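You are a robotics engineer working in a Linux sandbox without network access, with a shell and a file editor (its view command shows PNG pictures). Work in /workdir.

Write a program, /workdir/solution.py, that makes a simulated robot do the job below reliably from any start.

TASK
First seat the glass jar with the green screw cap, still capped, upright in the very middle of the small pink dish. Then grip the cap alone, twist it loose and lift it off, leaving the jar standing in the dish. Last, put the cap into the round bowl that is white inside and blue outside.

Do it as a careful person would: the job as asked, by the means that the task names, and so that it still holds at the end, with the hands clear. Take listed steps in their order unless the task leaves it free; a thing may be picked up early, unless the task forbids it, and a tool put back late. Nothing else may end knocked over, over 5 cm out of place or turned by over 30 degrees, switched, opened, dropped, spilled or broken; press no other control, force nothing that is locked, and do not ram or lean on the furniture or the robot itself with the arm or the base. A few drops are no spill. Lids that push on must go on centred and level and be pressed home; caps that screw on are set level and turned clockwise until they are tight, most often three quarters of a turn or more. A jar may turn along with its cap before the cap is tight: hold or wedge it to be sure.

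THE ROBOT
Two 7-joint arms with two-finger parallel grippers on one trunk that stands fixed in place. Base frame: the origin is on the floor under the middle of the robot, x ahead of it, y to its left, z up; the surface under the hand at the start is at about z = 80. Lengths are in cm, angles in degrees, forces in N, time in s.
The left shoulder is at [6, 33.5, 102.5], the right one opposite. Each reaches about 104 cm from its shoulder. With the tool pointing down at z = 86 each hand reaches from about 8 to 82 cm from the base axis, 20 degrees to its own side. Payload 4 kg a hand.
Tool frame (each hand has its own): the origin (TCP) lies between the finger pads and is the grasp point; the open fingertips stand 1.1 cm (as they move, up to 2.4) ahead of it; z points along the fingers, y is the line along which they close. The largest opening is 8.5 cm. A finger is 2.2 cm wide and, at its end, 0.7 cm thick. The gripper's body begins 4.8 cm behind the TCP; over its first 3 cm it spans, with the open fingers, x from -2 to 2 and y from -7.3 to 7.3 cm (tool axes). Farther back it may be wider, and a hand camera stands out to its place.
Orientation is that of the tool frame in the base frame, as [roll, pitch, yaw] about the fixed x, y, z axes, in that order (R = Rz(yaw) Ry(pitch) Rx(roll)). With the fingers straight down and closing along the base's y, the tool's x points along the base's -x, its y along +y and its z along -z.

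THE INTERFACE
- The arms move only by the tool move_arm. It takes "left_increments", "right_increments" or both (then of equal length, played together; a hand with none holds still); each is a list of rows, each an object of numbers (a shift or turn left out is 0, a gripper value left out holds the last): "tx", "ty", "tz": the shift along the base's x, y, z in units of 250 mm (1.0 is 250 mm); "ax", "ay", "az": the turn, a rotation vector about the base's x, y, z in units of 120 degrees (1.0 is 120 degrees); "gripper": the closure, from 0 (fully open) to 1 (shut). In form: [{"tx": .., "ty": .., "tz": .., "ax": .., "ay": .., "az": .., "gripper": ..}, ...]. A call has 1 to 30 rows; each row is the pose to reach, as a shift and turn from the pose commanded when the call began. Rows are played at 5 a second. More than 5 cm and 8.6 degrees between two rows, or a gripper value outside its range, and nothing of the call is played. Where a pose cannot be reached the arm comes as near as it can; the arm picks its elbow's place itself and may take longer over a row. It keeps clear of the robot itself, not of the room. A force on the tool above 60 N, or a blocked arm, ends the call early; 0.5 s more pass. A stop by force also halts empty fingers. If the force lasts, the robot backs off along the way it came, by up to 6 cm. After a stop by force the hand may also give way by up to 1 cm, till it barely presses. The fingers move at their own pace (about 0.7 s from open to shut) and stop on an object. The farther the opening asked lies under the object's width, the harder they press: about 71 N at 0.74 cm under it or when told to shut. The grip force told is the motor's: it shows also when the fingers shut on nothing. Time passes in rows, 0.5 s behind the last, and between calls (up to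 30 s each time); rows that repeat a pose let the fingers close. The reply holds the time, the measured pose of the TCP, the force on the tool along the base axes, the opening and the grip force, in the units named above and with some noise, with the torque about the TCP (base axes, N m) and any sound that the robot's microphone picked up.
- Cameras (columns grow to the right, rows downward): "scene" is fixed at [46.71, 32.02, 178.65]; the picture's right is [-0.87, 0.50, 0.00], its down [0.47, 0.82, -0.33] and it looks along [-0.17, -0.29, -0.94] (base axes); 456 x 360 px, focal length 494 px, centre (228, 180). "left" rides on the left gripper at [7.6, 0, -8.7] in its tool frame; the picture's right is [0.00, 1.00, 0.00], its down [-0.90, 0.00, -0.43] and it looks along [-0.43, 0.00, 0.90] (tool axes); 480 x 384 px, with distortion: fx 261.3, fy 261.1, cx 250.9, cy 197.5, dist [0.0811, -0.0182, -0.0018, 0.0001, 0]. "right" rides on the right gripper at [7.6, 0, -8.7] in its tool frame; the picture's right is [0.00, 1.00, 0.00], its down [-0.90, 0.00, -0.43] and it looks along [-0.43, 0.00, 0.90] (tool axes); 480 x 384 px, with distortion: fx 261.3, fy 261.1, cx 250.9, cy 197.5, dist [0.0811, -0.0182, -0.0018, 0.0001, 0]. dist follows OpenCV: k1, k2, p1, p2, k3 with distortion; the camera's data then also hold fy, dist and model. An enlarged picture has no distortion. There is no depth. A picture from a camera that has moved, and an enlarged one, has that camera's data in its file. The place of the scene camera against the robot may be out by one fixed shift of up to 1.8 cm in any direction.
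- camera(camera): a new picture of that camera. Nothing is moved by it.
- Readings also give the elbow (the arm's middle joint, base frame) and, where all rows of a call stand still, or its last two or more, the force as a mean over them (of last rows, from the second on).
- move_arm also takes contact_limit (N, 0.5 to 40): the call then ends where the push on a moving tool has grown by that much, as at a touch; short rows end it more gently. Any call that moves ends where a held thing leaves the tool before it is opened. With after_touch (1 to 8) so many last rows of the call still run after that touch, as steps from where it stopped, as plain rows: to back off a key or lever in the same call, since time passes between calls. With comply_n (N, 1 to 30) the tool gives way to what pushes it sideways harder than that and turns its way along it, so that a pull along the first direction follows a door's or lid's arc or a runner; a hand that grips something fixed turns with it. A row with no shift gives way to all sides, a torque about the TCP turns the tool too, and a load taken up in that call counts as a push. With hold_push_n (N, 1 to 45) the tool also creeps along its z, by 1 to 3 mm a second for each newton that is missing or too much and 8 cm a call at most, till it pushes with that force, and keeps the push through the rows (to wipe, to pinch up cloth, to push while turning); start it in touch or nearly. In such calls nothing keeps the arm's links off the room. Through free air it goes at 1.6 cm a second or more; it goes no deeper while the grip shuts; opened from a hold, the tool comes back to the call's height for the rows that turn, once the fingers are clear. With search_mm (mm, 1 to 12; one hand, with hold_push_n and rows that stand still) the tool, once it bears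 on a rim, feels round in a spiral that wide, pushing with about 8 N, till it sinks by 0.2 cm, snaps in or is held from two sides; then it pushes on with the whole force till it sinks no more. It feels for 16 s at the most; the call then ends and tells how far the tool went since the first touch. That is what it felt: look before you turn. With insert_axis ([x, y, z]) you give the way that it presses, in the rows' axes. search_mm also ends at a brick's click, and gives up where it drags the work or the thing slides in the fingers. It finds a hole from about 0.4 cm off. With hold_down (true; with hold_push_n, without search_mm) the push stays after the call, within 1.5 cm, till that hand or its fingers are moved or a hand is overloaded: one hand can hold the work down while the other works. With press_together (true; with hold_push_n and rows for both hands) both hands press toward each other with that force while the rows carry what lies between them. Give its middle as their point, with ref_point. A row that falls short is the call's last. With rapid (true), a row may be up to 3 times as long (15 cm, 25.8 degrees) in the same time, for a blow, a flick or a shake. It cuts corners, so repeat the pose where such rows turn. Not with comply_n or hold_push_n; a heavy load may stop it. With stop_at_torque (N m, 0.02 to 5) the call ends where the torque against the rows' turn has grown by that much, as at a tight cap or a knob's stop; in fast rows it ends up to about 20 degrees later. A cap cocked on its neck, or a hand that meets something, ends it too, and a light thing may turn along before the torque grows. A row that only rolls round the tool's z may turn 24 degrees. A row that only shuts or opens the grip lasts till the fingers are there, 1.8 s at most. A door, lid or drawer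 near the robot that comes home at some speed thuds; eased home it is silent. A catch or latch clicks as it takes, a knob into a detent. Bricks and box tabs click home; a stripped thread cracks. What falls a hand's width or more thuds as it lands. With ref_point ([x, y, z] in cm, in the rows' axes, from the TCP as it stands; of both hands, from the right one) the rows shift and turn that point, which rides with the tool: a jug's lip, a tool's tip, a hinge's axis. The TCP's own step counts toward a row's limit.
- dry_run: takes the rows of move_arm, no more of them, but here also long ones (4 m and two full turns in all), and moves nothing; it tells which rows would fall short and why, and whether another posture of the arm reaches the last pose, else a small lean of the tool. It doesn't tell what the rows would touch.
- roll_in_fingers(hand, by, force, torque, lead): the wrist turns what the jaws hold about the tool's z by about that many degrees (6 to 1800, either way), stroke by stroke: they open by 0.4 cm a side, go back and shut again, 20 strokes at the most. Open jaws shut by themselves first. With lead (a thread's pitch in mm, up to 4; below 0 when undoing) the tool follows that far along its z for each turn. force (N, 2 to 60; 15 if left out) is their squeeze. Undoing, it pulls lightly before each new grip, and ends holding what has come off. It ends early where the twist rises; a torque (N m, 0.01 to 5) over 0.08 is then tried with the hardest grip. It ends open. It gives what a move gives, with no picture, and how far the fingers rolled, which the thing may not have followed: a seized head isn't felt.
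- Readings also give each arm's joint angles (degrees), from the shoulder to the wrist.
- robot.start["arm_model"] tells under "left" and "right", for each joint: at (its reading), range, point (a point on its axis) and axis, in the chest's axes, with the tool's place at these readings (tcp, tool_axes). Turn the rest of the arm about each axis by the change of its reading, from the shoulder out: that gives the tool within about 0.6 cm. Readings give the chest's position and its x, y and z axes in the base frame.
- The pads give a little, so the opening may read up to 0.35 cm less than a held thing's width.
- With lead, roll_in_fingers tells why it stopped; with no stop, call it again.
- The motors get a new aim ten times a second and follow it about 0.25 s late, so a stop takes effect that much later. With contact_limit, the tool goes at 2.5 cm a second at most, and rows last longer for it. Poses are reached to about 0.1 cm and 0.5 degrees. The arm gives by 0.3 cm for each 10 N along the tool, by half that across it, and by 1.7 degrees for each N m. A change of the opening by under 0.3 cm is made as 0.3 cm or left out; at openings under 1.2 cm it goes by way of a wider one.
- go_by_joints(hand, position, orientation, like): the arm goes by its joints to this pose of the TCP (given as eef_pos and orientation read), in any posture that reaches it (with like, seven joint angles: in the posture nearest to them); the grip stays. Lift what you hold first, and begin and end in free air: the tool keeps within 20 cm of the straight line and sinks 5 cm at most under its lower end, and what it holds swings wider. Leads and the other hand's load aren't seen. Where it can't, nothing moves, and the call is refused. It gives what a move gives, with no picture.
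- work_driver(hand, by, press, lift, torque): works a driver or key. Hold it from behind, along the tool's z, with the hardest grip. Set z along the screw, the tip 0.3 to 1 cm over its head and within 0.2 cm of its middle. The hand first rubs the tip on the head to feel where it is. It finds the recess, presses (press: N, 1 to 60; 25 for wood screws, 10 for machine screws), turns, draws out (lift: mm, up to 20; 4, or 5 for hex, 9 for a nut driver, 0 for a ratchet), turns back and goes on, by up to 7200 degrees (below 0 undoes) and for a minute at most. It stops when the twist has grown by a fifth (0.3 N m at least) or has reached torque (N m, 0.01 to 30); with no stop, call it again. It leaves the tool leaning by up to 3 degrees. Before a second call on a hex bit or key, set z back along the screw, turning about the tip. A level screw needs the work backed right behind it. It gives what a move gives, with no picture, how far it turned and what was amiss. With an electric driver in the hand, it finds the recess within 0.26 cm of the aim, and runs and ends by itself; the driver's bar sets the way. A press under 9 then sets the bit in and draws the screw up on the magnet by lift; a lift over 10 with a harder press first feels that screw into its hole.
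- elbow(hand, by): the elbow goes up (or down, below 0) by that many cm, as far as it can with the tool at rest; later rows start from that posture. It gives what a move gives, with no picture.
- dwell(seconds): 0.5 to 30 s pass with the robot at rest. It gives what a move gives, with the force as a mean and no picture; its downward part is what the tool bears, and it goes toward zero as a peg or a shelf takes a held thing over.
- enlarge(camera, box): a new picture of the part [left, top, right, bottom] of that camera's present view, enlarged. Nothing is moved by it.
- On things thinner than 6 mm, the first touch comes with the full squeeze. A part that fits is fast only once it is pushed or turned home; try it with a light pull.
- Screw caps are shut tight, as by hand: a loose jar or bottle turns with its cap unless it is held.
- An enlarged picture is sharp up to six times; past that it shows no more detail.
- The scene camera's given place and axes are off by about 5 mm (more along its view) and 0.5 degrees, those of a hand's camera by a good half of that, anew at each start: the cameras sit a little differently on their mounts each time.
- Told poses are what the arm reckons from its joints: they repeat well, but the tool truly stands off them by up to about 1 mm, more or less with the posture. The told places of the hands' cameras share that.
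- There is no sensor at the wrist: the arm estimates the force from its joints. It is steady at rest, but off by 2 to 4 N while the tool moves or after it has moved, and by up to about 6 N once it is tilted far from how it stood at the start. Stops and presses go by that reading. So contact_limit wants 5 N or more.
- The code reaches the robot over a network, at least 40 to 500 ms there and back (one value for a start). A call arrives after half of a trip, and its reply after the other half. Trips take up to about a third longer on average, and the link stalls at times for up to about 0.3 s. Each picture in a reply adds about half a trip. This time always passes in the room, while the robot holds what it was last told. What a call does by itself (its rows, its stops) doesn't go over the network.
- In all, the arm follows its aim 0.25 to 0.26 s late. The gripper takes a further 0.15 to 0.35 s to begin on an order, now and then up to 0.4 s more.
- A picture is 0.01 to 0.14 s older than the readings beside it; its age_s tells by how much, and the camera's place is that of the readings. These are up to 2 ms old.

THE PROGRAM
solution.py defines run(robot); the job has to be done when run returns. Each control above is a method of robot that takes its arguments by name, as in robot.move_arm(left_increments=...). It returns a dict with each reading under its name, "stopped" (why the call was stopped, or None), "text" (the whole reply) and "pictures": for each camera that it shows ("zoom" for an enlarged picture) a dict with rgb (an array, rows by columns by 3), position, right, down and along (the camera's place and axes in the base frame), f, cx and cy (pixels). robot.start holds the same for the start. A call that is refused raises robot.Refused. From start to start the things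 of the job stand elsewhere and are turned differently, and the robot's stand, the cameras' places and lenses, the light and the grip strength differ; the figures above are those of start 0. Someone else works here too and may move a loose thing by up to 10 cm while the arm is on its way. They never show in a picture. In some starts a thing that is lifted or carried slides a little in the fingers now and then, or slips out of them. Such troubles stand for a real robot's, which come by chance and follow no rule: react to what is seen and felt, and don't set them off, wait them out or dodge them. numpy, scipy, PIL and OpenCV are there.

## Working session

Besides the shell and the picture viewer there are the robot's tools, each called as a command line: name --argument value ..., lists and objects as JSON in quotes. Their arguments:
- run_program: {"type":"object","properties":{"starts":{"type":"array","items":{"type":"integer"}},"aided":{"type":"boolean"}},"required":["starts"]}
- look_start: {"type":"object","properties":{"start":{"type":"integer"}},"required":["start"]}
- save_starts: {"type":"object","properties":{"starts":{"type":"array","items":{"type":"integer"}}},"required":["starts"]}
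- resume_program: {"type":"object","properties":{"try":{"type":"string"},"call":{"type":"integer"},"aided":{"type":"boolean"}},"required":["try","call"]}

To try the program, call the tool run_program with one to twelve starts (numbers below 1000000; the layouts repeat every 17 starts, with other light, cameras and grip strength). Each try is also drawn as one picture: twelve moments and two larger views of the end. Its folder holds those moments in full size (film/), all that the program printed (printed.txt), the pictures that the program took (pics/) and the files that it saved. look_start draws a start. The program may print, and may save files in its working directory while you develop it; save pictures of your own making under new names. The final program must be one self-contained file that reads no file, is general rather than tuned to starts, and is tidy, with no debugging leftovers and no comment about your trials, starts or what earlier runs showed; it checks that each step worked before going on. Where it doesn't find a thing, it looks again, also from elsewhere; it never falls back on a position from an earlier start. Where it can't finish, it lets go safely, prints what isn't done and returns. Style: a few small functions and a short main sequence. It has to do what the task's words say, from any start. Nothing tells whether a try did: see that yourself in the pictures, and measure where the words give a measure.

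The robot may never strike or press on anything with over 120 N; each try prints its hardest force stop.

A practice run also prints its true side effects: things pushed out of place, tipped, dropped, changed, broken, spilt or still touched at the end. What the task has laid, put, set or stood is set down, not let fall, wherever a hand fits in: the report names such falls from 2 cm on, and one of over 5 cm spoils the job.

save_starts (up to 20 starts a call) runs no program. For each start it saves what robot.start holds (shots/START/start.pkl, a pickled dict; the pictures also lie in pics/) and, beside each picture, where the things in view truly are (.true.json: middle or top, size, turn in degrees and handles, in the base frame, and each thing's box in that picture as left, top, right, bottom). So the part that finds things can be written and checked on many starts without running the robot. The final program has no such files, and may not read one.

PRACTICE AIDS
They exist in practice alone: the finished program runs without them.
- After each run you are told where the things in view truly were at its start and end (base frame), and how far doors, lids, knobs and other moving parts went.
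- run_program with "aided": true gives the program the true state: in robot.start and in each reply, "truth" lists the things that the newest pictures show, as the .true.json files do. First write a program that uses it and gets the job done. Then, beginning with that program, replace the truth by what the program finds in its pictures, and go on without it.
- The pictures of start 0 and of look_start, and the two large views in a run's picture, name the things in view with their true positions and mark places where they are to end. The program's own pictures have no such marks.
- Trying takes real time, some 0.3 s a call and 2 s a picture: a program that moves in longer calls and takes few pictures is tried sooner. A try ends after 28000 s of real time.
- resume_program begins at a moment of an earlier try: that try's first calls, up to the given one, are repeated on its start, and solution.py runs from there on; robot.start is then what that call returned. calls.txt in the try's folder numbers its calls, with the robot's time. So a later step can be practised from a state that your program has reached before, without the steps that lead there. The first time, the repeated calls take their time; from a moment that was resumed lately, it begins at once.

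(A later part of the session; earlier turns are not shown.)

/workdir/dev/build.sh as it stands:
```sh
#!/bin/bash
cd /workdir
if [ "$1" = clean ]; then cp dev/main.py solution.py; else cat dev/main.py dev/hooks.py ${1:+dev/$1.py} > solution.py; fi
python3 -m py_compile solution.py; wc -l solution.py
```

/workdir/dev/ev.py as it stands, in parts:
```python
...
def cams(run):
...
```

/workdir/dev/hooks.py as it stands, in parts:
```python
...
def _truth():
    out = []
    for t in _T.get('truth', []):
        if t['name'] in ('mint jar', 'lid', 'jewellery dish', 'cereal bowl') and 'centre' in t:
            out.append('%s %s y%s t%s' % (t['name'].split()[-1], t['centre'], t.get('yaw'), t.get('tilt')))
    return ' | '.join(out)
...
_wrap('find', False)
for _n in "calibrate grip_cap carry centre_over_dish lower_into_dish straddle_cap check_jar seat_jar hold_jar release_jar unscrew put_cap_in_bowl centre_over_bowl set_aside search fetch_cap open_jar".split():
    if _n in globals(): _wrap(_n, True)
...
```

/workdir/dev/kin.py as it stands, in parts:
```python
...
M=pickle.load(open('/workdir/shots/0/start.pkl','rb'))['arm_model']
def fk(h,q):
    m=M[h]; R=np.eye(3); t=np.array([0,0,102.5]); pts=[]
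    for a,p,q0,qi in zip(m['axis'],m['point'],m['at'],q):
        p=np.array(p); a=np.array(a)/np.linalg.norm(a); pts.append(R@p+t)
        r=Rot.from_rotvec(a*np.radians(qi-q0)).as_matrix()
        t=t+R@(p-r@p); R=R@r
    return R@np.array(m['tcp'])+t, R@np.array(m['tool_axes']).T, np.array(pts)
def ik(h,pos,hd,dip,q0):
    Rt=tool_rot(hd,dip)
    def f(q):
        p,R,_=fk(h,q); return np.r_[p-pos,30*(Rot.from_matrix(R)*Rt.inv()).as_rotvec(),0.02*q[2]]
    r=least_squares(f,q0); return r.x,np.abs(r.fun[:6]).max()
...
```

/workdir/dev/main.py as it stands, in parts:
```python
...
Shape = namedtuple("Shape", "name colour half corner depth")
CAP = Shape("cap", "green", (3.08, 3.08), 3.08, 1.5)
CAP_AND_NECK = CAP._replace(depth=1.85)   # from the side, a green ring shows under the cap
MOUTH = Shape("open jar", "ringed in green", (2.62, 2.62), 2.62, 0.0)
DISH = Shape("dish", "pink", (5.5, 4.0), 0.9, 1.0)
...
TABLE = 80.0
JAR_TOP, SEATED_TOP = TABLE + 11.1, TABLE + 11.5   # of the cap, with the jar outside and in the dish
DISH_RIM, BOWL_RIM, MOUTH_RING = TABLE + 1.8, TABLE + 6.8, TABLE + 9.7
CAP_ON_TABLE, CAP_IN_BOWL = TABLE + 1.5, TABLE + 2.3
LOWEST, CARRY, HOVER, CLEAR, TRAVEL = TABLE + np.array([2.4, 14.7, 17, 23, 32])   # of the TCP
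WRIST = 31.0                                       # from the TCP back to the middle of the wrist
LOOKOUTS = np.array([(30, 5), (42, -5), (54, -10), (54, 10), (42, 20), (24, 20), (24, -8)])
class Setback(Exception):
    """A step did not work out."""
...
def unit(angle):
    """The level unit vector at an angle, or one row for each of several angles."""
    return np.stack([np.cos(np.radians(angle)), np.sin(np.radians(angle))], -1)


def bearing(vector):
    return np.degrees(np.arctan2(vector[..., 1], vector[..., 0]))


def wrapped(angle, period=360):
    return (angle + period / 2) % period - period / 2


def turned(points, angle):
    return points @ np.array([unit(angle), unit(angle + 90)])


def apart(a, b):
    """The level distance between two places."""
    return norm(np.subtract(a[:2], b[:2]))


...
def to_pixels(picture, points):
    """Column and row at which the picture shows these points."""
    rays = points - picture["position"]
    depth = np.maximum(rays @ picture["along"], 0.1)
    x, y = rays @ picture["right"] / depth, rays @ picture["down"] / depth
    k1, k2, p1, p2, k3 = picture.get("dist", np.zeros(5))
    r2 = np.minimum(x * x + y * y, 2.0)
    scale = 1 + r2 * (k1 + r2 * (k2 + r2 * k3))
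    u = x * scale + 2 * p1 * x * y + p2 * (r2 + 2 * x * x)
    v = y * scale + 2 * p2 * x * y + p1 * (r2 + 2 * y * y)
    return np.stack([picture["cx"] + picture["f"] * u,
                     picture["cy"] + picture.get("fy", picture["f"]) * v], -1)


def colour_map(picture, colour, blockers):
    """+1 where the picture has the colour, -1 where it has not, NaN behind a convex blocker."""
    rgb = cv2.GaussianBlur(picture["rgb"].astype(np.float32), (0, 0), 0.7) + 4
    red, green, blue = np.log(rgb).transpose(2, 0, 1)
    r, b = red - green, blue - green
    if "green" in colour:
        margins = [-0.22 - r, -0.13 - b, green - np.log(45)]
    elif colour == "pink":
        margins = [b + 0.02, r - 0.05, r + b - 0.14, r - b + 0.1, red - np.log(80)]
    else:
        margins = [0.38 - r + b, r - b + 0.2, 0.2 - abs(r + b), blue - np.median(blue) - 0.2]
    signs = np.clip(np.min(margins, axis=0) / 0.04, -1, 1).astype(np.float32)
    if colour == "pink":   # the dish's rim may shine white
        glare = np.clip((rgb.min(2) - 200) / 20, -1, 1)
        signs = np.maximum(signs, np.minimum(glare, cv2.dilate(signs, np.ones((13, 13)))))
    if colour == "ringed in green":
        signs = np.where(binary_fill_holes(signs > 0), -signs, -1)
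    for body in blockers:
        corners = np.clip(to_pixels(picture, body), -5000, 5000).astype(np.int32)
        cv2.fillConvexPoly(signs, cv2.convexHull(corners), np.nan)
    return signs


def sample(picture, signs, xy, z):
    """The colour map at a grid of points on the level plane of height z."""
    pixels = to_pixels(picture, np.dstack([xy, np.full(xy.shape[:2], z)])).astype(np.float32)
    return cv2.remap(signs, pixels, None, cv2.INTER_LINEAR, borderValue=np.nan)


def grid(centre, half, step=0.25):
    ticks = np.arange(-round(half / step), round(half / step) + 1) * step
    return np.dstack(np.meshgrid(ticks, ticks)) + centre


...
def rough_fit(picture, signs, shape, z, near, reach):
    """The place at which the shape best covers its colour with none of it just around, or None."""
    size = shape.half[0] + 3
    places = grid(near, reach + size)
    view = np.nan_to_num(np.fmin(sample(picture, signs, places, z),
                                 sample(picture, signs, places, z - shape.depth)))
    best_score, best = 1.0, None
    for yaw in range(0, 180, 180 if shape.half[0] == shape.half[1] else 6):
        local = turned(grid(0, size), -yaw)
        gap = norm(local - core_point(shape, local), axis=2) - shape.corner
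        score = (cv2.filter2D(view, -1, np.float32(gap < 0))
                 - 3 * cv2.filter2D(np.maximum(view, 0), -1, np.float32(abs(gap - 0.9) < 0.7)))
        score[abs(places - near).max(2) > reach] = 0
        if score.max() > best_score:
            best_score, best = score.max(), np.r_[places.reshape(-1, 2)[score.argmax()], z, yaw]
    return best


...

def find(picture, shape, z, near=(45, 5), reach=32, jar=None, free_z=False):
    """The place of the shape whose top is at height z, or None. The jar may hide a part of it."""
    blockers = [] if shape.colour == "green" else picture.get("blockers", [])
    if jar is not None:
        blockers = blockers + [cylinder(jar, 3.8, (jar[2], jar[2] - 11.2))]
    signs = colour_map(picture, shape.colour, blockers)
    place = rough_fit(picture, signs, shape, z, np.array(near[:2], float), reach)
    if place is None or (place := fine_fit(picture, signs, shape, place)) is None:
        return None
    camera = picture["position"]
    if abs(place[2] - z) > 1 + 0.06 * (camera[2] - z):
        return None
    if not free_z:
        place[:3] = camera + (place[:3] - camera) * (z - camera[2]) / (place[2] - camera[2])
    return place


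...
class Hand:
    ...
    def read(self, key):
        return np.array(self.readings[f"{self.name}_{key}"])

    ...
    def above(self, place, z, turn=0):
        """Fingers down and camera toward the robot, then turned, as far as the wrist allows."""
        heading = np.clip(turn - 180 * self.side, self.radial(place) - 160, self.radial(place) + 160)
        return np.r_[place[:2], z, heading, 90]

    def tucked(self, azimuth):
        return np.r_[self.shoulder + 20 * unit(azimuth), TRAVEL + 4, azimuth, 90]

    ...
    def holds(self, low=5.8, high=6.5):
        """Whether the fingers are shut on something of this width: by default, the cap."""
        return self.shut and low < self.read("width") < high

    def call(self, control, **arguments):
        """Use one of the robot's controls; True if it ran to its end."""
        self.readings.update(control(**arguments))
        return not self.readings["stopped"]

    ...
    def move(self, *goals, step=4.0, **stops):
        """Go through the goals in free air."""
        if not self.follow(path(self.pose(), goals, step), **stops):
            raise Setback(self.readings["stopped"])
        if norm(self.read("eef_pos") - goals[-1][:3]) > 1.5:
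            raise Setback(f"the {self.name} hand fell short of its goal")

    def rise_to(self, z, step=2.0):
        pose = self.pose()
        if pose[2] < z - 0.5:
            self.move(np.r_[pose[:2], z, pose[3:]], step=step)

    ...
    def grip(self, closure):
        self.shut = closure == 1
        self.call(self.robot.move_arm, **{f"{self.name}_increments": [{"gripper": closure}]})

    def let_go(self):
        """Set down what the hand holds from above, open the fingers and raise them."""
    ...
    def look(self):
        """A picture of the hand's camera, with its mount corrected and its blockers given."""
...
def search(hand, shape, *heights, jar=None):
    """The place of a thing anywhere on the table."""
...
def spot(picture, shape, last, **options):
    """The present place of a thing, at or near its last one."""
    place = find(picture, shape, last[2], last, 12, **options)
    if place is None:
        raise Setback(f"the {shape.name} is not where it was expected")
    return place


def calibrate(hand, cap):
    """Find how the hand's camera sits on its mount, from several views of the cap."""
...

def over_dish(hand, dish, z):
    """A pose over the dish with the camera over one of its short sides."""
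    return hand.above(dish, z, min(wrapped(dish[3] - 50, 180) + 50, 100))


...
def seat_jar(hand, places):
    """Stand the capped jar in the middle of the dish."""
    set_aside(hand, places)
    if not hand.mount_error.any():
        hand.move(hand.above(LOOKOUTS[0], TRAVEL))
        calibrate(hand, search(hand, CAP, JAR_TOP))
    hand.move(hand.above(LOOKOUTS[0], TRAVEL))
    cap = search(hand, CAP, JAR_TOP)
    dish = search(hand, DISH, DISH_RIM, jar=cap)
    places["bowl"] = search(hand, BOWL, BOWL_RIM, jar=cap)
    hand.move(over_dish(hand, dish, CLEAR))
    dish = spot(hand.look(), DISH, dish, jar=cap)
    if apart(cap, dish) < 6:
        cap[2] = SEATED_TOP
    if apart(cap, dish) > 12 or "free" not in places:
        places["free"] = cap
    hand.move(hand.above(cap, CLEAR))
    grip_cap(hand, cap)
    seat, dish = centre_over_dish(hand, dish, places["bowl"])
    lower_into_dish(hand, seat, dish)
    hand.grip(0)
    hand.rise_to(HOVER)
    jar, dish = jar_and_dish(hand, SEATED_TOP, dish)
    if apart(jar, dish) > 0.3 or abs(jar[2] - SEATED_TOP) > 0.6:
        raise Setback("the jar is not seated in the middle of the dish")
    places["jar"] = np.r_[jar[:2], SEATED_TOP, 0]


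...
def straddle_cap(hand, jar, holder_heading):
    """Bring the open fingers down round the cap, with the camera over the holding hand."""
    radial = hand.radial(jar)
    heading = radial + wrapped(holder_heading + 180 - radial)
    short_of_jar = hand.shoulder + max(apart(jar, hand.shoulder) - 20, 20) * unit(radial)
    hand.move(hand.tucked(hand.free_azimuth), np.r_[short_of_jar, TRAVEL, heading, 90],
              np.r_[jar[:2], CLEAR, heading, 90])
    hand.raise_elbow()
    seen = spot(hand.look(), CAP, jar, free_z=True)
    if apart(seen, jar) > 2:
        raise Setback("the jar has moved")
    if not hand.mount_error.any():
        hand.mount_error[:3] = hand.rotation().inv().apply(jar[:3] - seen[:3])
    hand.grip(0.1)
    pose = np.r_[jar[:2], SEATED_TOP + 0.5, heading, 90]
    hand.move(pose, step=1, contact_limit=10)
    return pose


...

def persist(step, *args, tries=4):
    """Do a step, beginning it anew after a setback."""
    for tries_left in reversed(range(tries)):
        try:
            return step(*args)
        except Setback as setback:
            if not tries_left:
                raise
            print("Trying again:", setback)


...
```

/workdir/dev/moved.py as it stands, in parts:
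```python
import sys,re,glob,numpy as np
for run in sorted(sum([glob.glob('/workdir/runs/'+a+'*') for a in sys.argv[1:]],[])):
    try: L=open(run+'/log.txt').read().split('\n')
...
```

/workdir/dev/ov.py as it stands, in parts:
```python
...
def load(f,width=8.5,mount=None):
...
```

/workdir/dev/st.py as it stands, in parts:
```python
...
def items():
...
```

```bash
cd /workdir; cat > dev/k2.py <<'E'
from kin import *
np.set_printoptions(precision=0,suppress=True,linewidth=200)
JAR={0:(30.1,22.6),1:(34.4,5.2),4:(43.8,-2.3),7:(25.7,-12.1),10:(49.2,.2),3:(44.8,13.7),16:(31,-10.1),12:(29.7,8.8),99:(56,-3)}
for off in (115,125):
  print(off)
  for i,J in JAR.items():
    rad=np.degrees(np.arctan2(J[1]-33.5,J[0]-6)); hd=rad+off
    q=np.array([-rad,30,0,90,0,60,-off]); out=[]
    for dip in range(90,161,10):
        q,e=ik('left',np.r_[J,94.7],hd,dip,q)
    q2,e2=ik('left',np.r_[J,90.5],hd,160,q)
    print(i,round(hd),q,q2,round(max(e,e2),2),'wrist',fk('left',q2)[2][5])
E
cd dev; python3 k2.py; cd ..; python3 - <<'E'
s=open('dev/main.py').read()
def rep(a,b,n=1):
    global s
    assert s.count(a)==n,(s.count(a),a)
    s=s.replace(a,b)
rep('''MOUTH = Shape(''','''CAP_ON_EDGE = Shape("fallen jar", "green", (1.1, 3.08), 0.5, 0.0)
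MOUTH = Shape(''')
rep('''CAP_ON_TABLE, CAP_IN_BOWL = TABLE + 1.5, TABLE + 2.3
''','''CAP_ON_TABLE, CAP_IN_BOWL, FALLEN_AXIS = TABLE + 1.5, TABLE + 2.3, TABLE + 3.8
''')
rep('''    elif colour == "pink":
''','''    elif colour == "mint":
        margins = [-0.03 - r, r + 0.3, -0.02 - b, green - np.median(green) - 0.3]
    elif colour == "pink":
''')
rep('''    size = shape.half[0] + 3
''','''    size = max(shape.half) + 3
''')
rep('''def find(picture, shape, z,''','''def toward_body(picture, cap):
    """The place of a cap on edge, its yaw toward the mints in the jar; None if it has no jar."""
    signs = colour_map(picture, "mint", [])
    yaws = cap[3] + np.array([0, 180])
    shares = [np.mean(sample(picture, signs, grid(cap[:2] + 7 * unit(yaw), 3.5), cap[2]) > 0) for yaw in yaws]
    return np.r_[cap[:3], yaws[np.argmax(shares)]] if max(shares) > 0.05 else None


def find(picture, shape, z,''')
rep('''    if place is None or (place := fine_fit''','''    if place is not None and shape is CAP_ON_EDGE:
        return toward_body(picture, place)
    if place is None or (place := fine_fit''')
open('dev/main.py','w').write(s)
E
cat > dev/ev7.py <<'E'
from ev import *
for run in sorted(sum([glob.glob('/workdir/runs/'+a+'*') for a in sys.argv[1:]],[])):
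    print(run); seen=set()
    for c in cams(run):
        t=c['true']
        if 'lid' not in t or 'jar' not in t or t['lid'][2]>87: continue
        p=ov.load(c['pic'],c['w']); key=tuple(np.round(p['position']/2))
        if key in seen: continue
        seen.add(key)
        f=M.find(p,M.CAP_ON_EDGE,M.FALLEN_AXIS); b=M.bearing(t['jar']-t['lid'])
        up=M.find(p,M.CAP,M.JAR_TOP)
        d=p['position']-t['lid']; s=M.colour_map(p,'mint',[])
        sh=[np.mean(M.sample(p,s,M.grid(t['lid'][:2]+7*M.unit(y),3.5),83.8)>0) for y in (b,b+180)]
        print('  ',c['n'],c['cam'][0],'obl %2.0f dir %4.0f'%(np.degrees(np.arctan2(np.hypot(*d[:2]),d[2])),M.wrapped(M.bearing(d)-b)),None if f is None else (M.turned(f[:2]-t['lid'][:2],-b).round(1),round(M.wrapped(f[3]-b))),np.round(sh,2),'' if up is None else 'UPRIGHT?!')
E
python3 dev/ev7.py 022 021
```

```text
115
0 91 [-38.  37.   0. 134. -50.  76.  -8.] [-38.  45.  -0. 134. -52.  71.  -1.] 0.0 wrist [ 30.  52. 101.]
1 70 [  1.  40.   0. 119. -65.  78. -20.] [  1.  46.   0. 119. -66.  75. -14.] 0.0 wrist [ 44.  33. 101.]
4 72 [  9.  46.  -0. 101. -71.  78. -33.] [  9.  51.  -0. 101. -72.  77. -28.] 0.0 wrist [ 53.  25. 101.]
7 48 [ 31.  45.  -0. 105. -71.  78. -30.] [ 31.  50.   0. 105. -72.  76. -25.] 0.0 wrist [ 45.  10. 101.]
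10 77 [  5.  48.  -0.  96. -72.  78. -37.] [  5.  53.  -0.  96. -73.  77. -32.] 0.0 wrist [ 56.  29. 101.]
3 88 [-14.  42.   0. 114. -67.  78. -24.] [-14.  48.  -0. 114. -69.  76. -18.] 0.0 wrist [ 46.  43. 101.]
16 55 [ 25.  45.   0. 104. -71.  78. -31.] [ 25.  50.   0. 104. -72.  76. -26.] 0.0 wrist [ 48.  14. 101.]
12 69 [ -5.  38.  -0. 127. -60.  77. -14.] [ -5.  45.  -0. 127. -61.  74.  -8.] 0.0 wrist [ 40.  36. 101.]
99 79 [  8.  54.   0.  81. -73.  78. -46.] [  8.  58.   0.  82. -74.  77. -42.] 0.0 wrist [ 62.  26. 101.]
125
0 101 [-44.  36.   0. 142. -55.  72.  -2.] [-44.  45.   0. 142. -58.  66.   6.] 0.0 wrist [ 25.  51. 101.]
1 80 [ -2.  38.   0. 128. -74.  73. -14.] [ -2.  45.  -0. 128. -76.  71.  -7.] 0.0 wrist [ 39.  34. 101.]
4 82 [  9.  43.  -0. 111. -81.  72. -28.] [  9.  48.  -0. 111. -83.  71. -22.] 0.0 wrist [ 48.  26. 101.]
7 58 [ 30.  41.  -0. 115. -80.  72. -25.] [ 30.  47.   0. 115. -82.  71. -19.] 0.0 wrist [ 41.  13. 101.]
10 87 [  5.  44.   0. 107. -82.  72. -31.] [  5.  49.  -0. 107. -83.  71. -25.] 0.0 wrist [ 51.  29. 101.]
3 98 [-15.  39.   0. 123. -77.  73. -18.] [-15.  46.   0. 123. -79.  72. -11.] 0.0 wrist [ 41.  43. 101.]
16 65 [ 24.  42.   0. 114. -80.  72. -26.] [ 24.  48.   0. 114. -82.  71. -19.] 0.0 wrist [ 43.  16. 101.]
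12 79 [ -9.  36.   0. 135. -68.  73.  -8.] [ -9.  44.  -0. 135. -70.  70.  -0.] 0.0 wrist [ 35.  37. 101.]
99 89 [  8.  49.  -0.  93. -82.  70. -40.] [  8.  54.  -0.  93. -84.  70. -35.] 0.0 wrist [ 57.  26. 101.]
/workdir/runs/021_start1
   108 l obl 57 dir  -52 (array([-1.6,  1.5]), 22) [0.2 0. ] 
   112 l obl 39 dir -109 None [0.06 0.  ] 
   113 s obl 28 dir -113 (array([1.6, 0.3]), -8) [0.02 0.  ] 
   115 l obl 39 dir -109 None [0.06 0.  ] 
   117 l obl 42 dir  -81 (array([-0.5, -1.1]), 22) [0.2 0. ] 
   119 l obl 26 dir  -55 (array([-0.2,  0.1]), 4) [0.12 0.  ] 
   121 l obl 17 dir -114 None [0.02 0.  ] 
   123 l obl 36 dir -141 None [0. 0.] 
   125 l obl 50 dir -104 (array([ 0. , -1.7]), -8) [0.17 0.  ] 
   165 l obl 42 dir  -81 None [0.12 0.  ] 
/workdir/runs/021_start15
   42 l obl 20 dir   18 None [0.12 0.  ] 
   46 l obl 28 dir  106 (array([ 0.6, -0. ]), 4) [0.06 0.  ] 
   47 s obl  8 dir  172 (array([-0.1, -0.4]), 4) [0.13 0.  ] 
   51 l obl 14 dir  157 None [0.03 0.  ] 
   53 l obl 15 dir    1 (array([0. , 0.5]), 4) [0.14 0.  ] 
   55 l obl 29 dir   49 (array([-0.1,  0.2]), -8) [0.15 0.  ] 
   57 l obl 41 dir   81 (array([0.2, 0.6]), -8) [0.09 0.  ] 
   59 l obl 36 dir  137 None [0.02 0.  ] 
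   65 l obl 28 dir  106 (array([ 0.6, -0. ]), 4) [0.06 0.  ] 
   83 l obl 14 dir  157 (array([0.8, 0.1]), 4) [0.03 0.  ] 
/workdir/runs/022_start10
   47 l obl 37 dir   -4 None [0.78 0.  ] 
   48 s obl 10 dir   83 (array([1.1, 0.2]), 2) [0.48 0.  ] 
   52 l obl 37 dir   -4 None [0.79 0.  ] 
   54 l obl 25 dir   26 None [0.63 0.  ] 
   56 l obl 13 dir  -63 (array([0.1, 0.2]), 2) [0.57 0.  ] 
   58 l obl 33 dir  -47 None [0.77 0.  ] 
   60 l obl 46 dir  -26 None [0.48 0.  ] 
   62 l obl 43 dir   19 None [0.73 0.  ] 
   64 l obl 15 dir    2 (array([-0.2,  0.4]), 2) [0.62 0.  ] 
   66 l obl  3 dir    3 (array([0.1, 0.2]), 2) [0.23 0.  ] 
   68 l obl 19 dir    3 (array([-0.2,  0.1]), 2) [0.61 0.  ] 
/workdir/runs/022_start12
   46 l obl 20 dir  101 (array([0.3, 0. ]), 0) [0.1 0. ] 
   47 s obl 11 dir   73 None [0. 0.] 
   51 l obl 20 dir  100 (array([ 0.3, -0.2]), 0) [0.11 0.  ] 
   53 l obl 19 dir  174 None [0.01 0.  ] 
   55 l obl 16 dir  -76 None [0. 0.] 
   57 l obl 19 dir    7 (array([-0.4,  0. ]), 0) [0.16 0.  ] 
   59 l obl 32 dir   57 (array([-0.4, -0.2]), -6) [0.18 0.  ] 
   61 l obl 34 dir  129 None [0.02 0.  ] 
   63 l obl 15 dir   91 (array([ 0.3, -0.2]), 0) [0.1 0. ] 
   65 l obl  1 dir   81 (array([ 0.1, -0.2]), 0) [0.09 0.  ] 
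   67 l obl 19 dir   90 (array([ 0.3, -0.2]), 0) [0.08 0.  ] 
/workdir/runs/022_start13
/workdir/runs/022_start2
   46 l obl 46 dir  -26 None [0.17 0.01] 
   47 s obl 20 dir   23 (array([-0.5,  0.3]), -1) [0.12 0.  ] 
   48 l obl 46 dir  -26 None [0.24 0.01] 
   53 l obl 47 dir   -2 None [0.09 0.  ] 
   55 l obl 29 dir   13 None [0.05 0.01] 
   57 l obl 27 dir  -38 None [0.03 0.  ] 
   59 l obl 45 dir  -52 None [0.22 0.  ] 
   61 l obl 55 dir  -19 None [0.43 0.01] 
   63 l obl 16 dir  -53 (array([0.3, 0.4]), -1) [0.05 0.  ] 
   65 l obl  5 dir   -8 None [0.01 0.  ] 
   67 l obl 20 dir  -54 (array([0. , 0.5]), -1) [0.11 0.  ] 
/workdir/runs/022_start3
   71 l obl 36 dir   19 None [0.84 0.  ] 
   72 s obl  8 dir   39 (array([-0.6,  0.6]), 1) [0.61 0.  ] 
   78 l obl 33 dir   54 (array([-0.1,  0.6]), -5) [0.75 0.  ] 
   80 l obl  9 dir   79 (array([0.1, 0.3]), 1) [0.33 0.  ] 
   82 l obl 20 dir  -23 (array([0.1, 0.3]), -5) [0.67 0.  ] 
   84 l obl 40 dir  -12 None [0.73 0.  ] 
   86 l obl 46 dir   33 None [0.89 0.  ] 
   88 l obl 15 dir   -4 (array([0.1, 0. ]), -5) [0.68 0.  ] 
   90 l obl  1 dir   -1 (array([0.1, 0.3]), 1) [0.13 0.  ] 
   92 l obl 18 dir   -4 (array([0.1, 0.3]), -5) [0.67 0.  ] 
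/workdir/runs/022_start7
   48 l obl 24 dir   90 (array([ 0.4, -0.2]), 2) [0.46 0.  ] 
   49 s obl 21 dir   95 None [0. 0.] 
   53 l obl 24 dir   91 (array([ 0.4, -0.2]), 2) [0.47 0.  ] 
   55 l obl  5 dir   24 (array([ 0.2, -0.4]), 2) [0.31 0.  ] 
   57 l obl 31 dir   13 None [0.07 0.  ] 
   59 l obl 37 dir   47 (array([-0.4,  0.1]), -10) [0.49 0.  ] 
   61 l obl 41 dir   81 (array([ 0.2, -0. ]), -4) [0.63 0.  ] 
   63 l obl 24 dir  141 None [0.4 0. ] 
   65 l obl 15 dir  139 (array([ 0.4, -0.2]), 2) [0.37 0.  ] 
   67 l obl  1 dir  139 (array([ 0.4, -0.2]), 2) [0.29 0.  ] 
   69 l obl 18 dir  140 (array([ 0.4, -0.2]), 8) [0.36 0.  ] 
```

```bash
cd /workdir; cat > dev/ev8.py <<'E'
from ev import *
D=[]
for run in sorted(glob.glob('/workdir/runs/02[12]*')):
    seen=set()
    for c in cams(run):
        t=c['true']
        if 'lid' not in t or 'jar' not in t or t['lid'][2]>87: continue
        p=ov.load(c['pic'],c['w']); key=tuple(np.round(p['position']/2))
        if key in seen: continue
        seen.add(key); d=p['position']-t['lid']
        D.append((p,t,np.degrees(np.arctan2(np.hypot(*d[:2]),d[2])),M.colour_map(p,'green',[])))
for hx in (1.1,1.3,1.5):
  for depth in (0,1.5,3):
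    S=M.Shape('x','green',(hx,3.08),0.5,depth); out=[]
    for p,t,obl,s in D:
        f=M.rough_fit(p,s,S,83.6+depth/2,np.array([45.,5]),32); b=M.bearing(t['jar']-t['lid'])
        out.append((obl,'scene' in str(p.get('camera','')) or 'tcp' not in p)+((np.nan,)*3 if f is None else (*M.turned(f[:2]-t['lid'][:2],-b),M.wrapped(f[3]-b,180))))
    o=np.array(out,float); near=(o[:,0]<21)&(o[:,1]==0)
    print(hx,depth,'found',np.isfinite(o[:,2]).sum(),'/',len(o),'near',np.isfinite(o[near,2]).sum(),'/',near.sum(),'max near',np.nanmax(abs(o[near,2:]),0),'rms',np.sqrt(np.nanmean(o[near,2:]**2,0)),'max all',np.nanmax(abs(o[:,2:]),0))
import cv2
def mint(p,a,c):
    rgb=cv2.GaussianBlur(p['rgb'].astype(np.float32),(0,0),.7)+4; R,G,B=np.log(rgb).transpose(2,0,1); r,b=R-G,B-G
    return np.clip(np.min([a-r,r+.3,-.02-b,G-np.median(G)-c],0)/.04,-1,1).astype(np.float32)
for a,c in ((-.03,.3),(-.01,.3),(0,.3),(-.01,.1),(-.03,.1)):
    o=[]
    for p,t,obl,s in D:
        b=M.bearing(t['jar']-t['lid']); m=mint(p,a,c)
        o.append([np.mean(M.sample(p,m,M.grid(t['lid'][:2]+7*M.unit(y),4.5),83.8)>0) for y in (b,b+180)])
    o=np.array(o); print(a,c,'body',np.sort(o[:,0])[:12].round(3),'other max',o[:,1].max().round(3),'wrong',(o[:,1]>=o[:,0]).sum())
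E
python3 dev/ev8.py
```

```text
1.1 0 found 56 / 74 near 27 / 29 max near [0.8  0.49 7.9 ] rms [0.35 0.24 3.13] max all [ 4.75  1.97 88.89]
1.1 1.5 found 63 / 74 near 27 / 29 max near [0.8  0.51 6.  ] rms [0.35 0.23 2.6 ] max all [ 5.96  3.03 62.29]
1.1 3 found 65 / 74 near 27 / 29 max near [ 0.8   0.54 12.  ] rms [0.34 0.27 3.13] max all [ 6.94  5.38 26.29]
1.3 0 found 63 / 74 near 27 / 29 max near [0.8  0.49 6.  ] rms [0.35 0.22 3.75] max all [ 4.75  2.16 76.44]
1.3 1.5 found 68 / 74 near 27 / 29 max near [0.8  0.39 6.  ] rms [0.35 0.23 3.7 ] max all [ 6.09  3.03 62.29]
1.3 3 found 59 / 74 near 26 / 29 max near [0.8  0.54 8.29] rms [0.35 0.24 4.3 ] max all [ 7.17  5.38 58.44]
1.5 0 found 67 / 74 near 27 / 29 max near [ 0.8   0.49 10.1 ] rms [0.36 0.25 3.85] max all [ 4.98  2.16 82.44]
1.5 1.5 found 67 / 74 near 27 / 29 max near [ 0.8  0.4 10.1] rms [0.36 0.23 4.  ] max all [ 6.09  3.03 64.44]
1.5 3 found 59 / 74 near 26 / 29 max near [ 0.86  0.54 10.1 ] rms [0.37 0.29 4.13] max all [ 7.17  5.38 82.44]
-0.03 0.3 body [0.   0.   0.   0.01 0.01 0.01 0.03 0.03 0.04 0.04 0.04 0.04] other max 0.017 wrong 2
-0.01 0.3 body [0.   0.   0.01 0.01 0.02 0.03 0.04 0.04 0.05 0.05 0.06 0.06] other max 0.02 wrong 2
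0 0.3 body [0.   0.   0.01 0.03 0.04 0.04 0.05 0.06 0.06 0.07 0.07 0.07] other max 0.057 wrong 2
-0.01 0.1 body [0.   0.   0.01 0.02 0.03 0.05 0.06 0.06 0.06 0.07 0.07 0.08] other max 0.03 wrong 2
-0.03 0.1 body [0.   0.   0.   0.01 0.02 0.03 0.04 0.05 0.05 0.05 0.06 0.06] other max 0.026 wrong 2
```

```bash
cd /workdir; python3 - <<'E'
s=open('dev/main.py').read()
def rep(a,b,n=1):
    global s
    assert s.count(a)==n,(s.count(a),a)
    s=s.replace(a,b)
rep('(1.1, 3.08), 0.5, 0.0)','(1.3, 3.08), 0.5, 0.0)')
rep('[-0.03 - r, r + 0.3, -0.02 - b, green - np.median(green) - 0.3]','[-0.01 - r, r + 0.3, -0.02 - b, green - np.median(green) - 0.2]')
rep('''    shares = [np.mean(sample(picture, signs, grid(cap[:2] + 7 * unit(yaw), 3.5), cap[2]) > 0) for yaw in yaws]
    return np.r_[cap[:3], yaws[np.argmax(shares)]] if max(shares) > 0.05 else None
''','''    shares = [np.mean(sample(picture, signs, grid(middle, 4.5), cap[2]) > 0)
              for middle in cap[:2] + 7 * unit(yaws)]
    return np.r_[cap[:3], yaws[np.argmax(shares)]] if max(shares) > 0.01 else None
''')
rep('''    def tucked(self, azimuth):''','''    def facing(self, place, z, heading):
        """Fingers down and at this heading, as nearly as the wrist allows."""
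        radial = self.radial(place)
        return np.r_[place[:2], z, radial + np.clip(wrapped(heading - radial), -165, 165), 90]

    def tucked(self, azimuth):''')
rep('''    radial = hand.radial(jar)
    heading = radial + wrapped(holder_heading + 180 - radial)
    short_of_jar = hand.shoulder + max(apart(jar, hand.shoulder) - 20, 20) * unit(radial)
    hand.move(hand.tucked(hand.free_azimuth), np.r_[short_of_jar, TRAVEL, heading, 90],
              np.r_[jar[:2], CLEAR, heading, 90])
''','''    over = hand.facing(jar, CLEAR, holder_heading + 180)
    short_of_jar = hand.shoulder + max(apart(jar, hand.shoulder) - 20, 20) * unit(hand.radial(jar))
    hand.move(hand.tucked(hand.free_azimuth), np.r_[short_of_jar, TRAVEL, over[3:]], over)
''')
rep('''    pose = np.r_[jar[:2], SEATED_TOP + 0.5, heading, 90]
''','''    pose = np.r_[jar[:2], SEATED_TOP + 0.5, over[3:]]
''')
rep('''def over_dish(hand, dish, z):''','''def stand_up(hand, free):
    """Take the fallen jar by its cap, swing it upright over the free spot and set it down."""
    cap = search(hand, CAP_ON_EDGE, FALLEN_AXIS)
    hand.move(hand.above(LOOKOUTS[0], TRAVEL), hand.facing(LOOKOUTS[0], TRAVEL, cap[3]))
    for _ in range(2):
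        hand.move(hand.facing(cap, CLEAR, cap[3]), contact_limit=15)
        cap = spot(hand.look(), CAP_ON_EDGE, cap)
    for z in (CLEAR, FALLEN_AXIS + 0.6):
        hand.move(hand.facing(cap, z, cap[3]), contact_limit=10)
    hand.grip(1)
    if not hand.holds():
        raise Setback("the fingers missed the cap of the fallen jar")
    hand.rise_to(CARRY, step=1)
    pose = hand.facing(free, CARRY, hand.radial(free) + 122)
    hand.move(np.r_[free[:2], hand.pose()[2:]], *[pose + [0, 0, 0, 0, lean] for lean in range(0, 71, 14)])
    hand.let_go()
    hand.move(pose + [0, 0, TRAVEL - CARRY, 0, 0])


def upright_cap(hand, places):
    """The place of the cap on the standing jar; a jar that has fallen over is stood up first."""
    hand.move(hand.above(LOOKOUTS[0], TRAVEL))
    try:
        return search(hand, CAP, JAR_TOP)
    except Setback:
        if "free" not in places:
            raise
    stand_up(hand, places["free"])
    return search(hand, CAP, JAR_TOP)


def over_dish(hand, dish, z):''')
rep('''        hand.move(hand.above(LOOKOUTS[0], TRAVEL))
        calibrate(hand, search(hand, CAP, JAR_TOP))
    hand.move(hand.above(LOOKOUTS[0], TRAVEL))
    cap = search(hand, CAP, JAR_TOP)
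''','''        calibrate(hand, upright_cap(hand, places))
    cap = upright_cap(hand, places)
''')
rep("def persist(step, *args, tries=4):","def persist(step, *args, tries=6):")
open('dev/main.py','w').write(s)
E
sed -i 's/set_aside search/set_aside stand_up search/' dev/hooks.py
cat > dev/stage3.py <<'E'

# ======== STAGE: let the jar fall near the dish once, then recover and seat it
_carry = carry
_k = [0]
def _thing(n): return [x for x in _T['truth'] if x['name'] == n and 'centre' in x]
def carry(hand, goal, bowl):
    d = _thing('jewellery dish')
    if not d or apart(goal, d[0]['centre']) > 2 or _k[0]:
        return _carry(hand, goal, bowl)
    dist = np.roll([6.5, 2, 5, 1, 3.5, 7.5], int(goal[0] * 7) % 6)[0]; _k[0] += 1
    u = (hand.pose()[:2] - goal[:2]) / apart(hand.pose(), goal)
    _carry(hand, np.r_[goal[:2] + u * dist, goal[2:]], bowl)
    hand.grip(0); hand.shut = True
    hand.call(hand.robot.dwell, seconds=2)
    hand.robot.camera(camera='scene')
    print('STAGED drop at', dist, _truth())
    raise Setback('staged')
def share_work(*a): print('SEATED', _truth()); raise SystemExit
_run2 = run
def run(robot):
    try: _run2(robot)
    except SystemExit: pass
E
dev/build.sh stage3
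```

```text
825 solution.py
```

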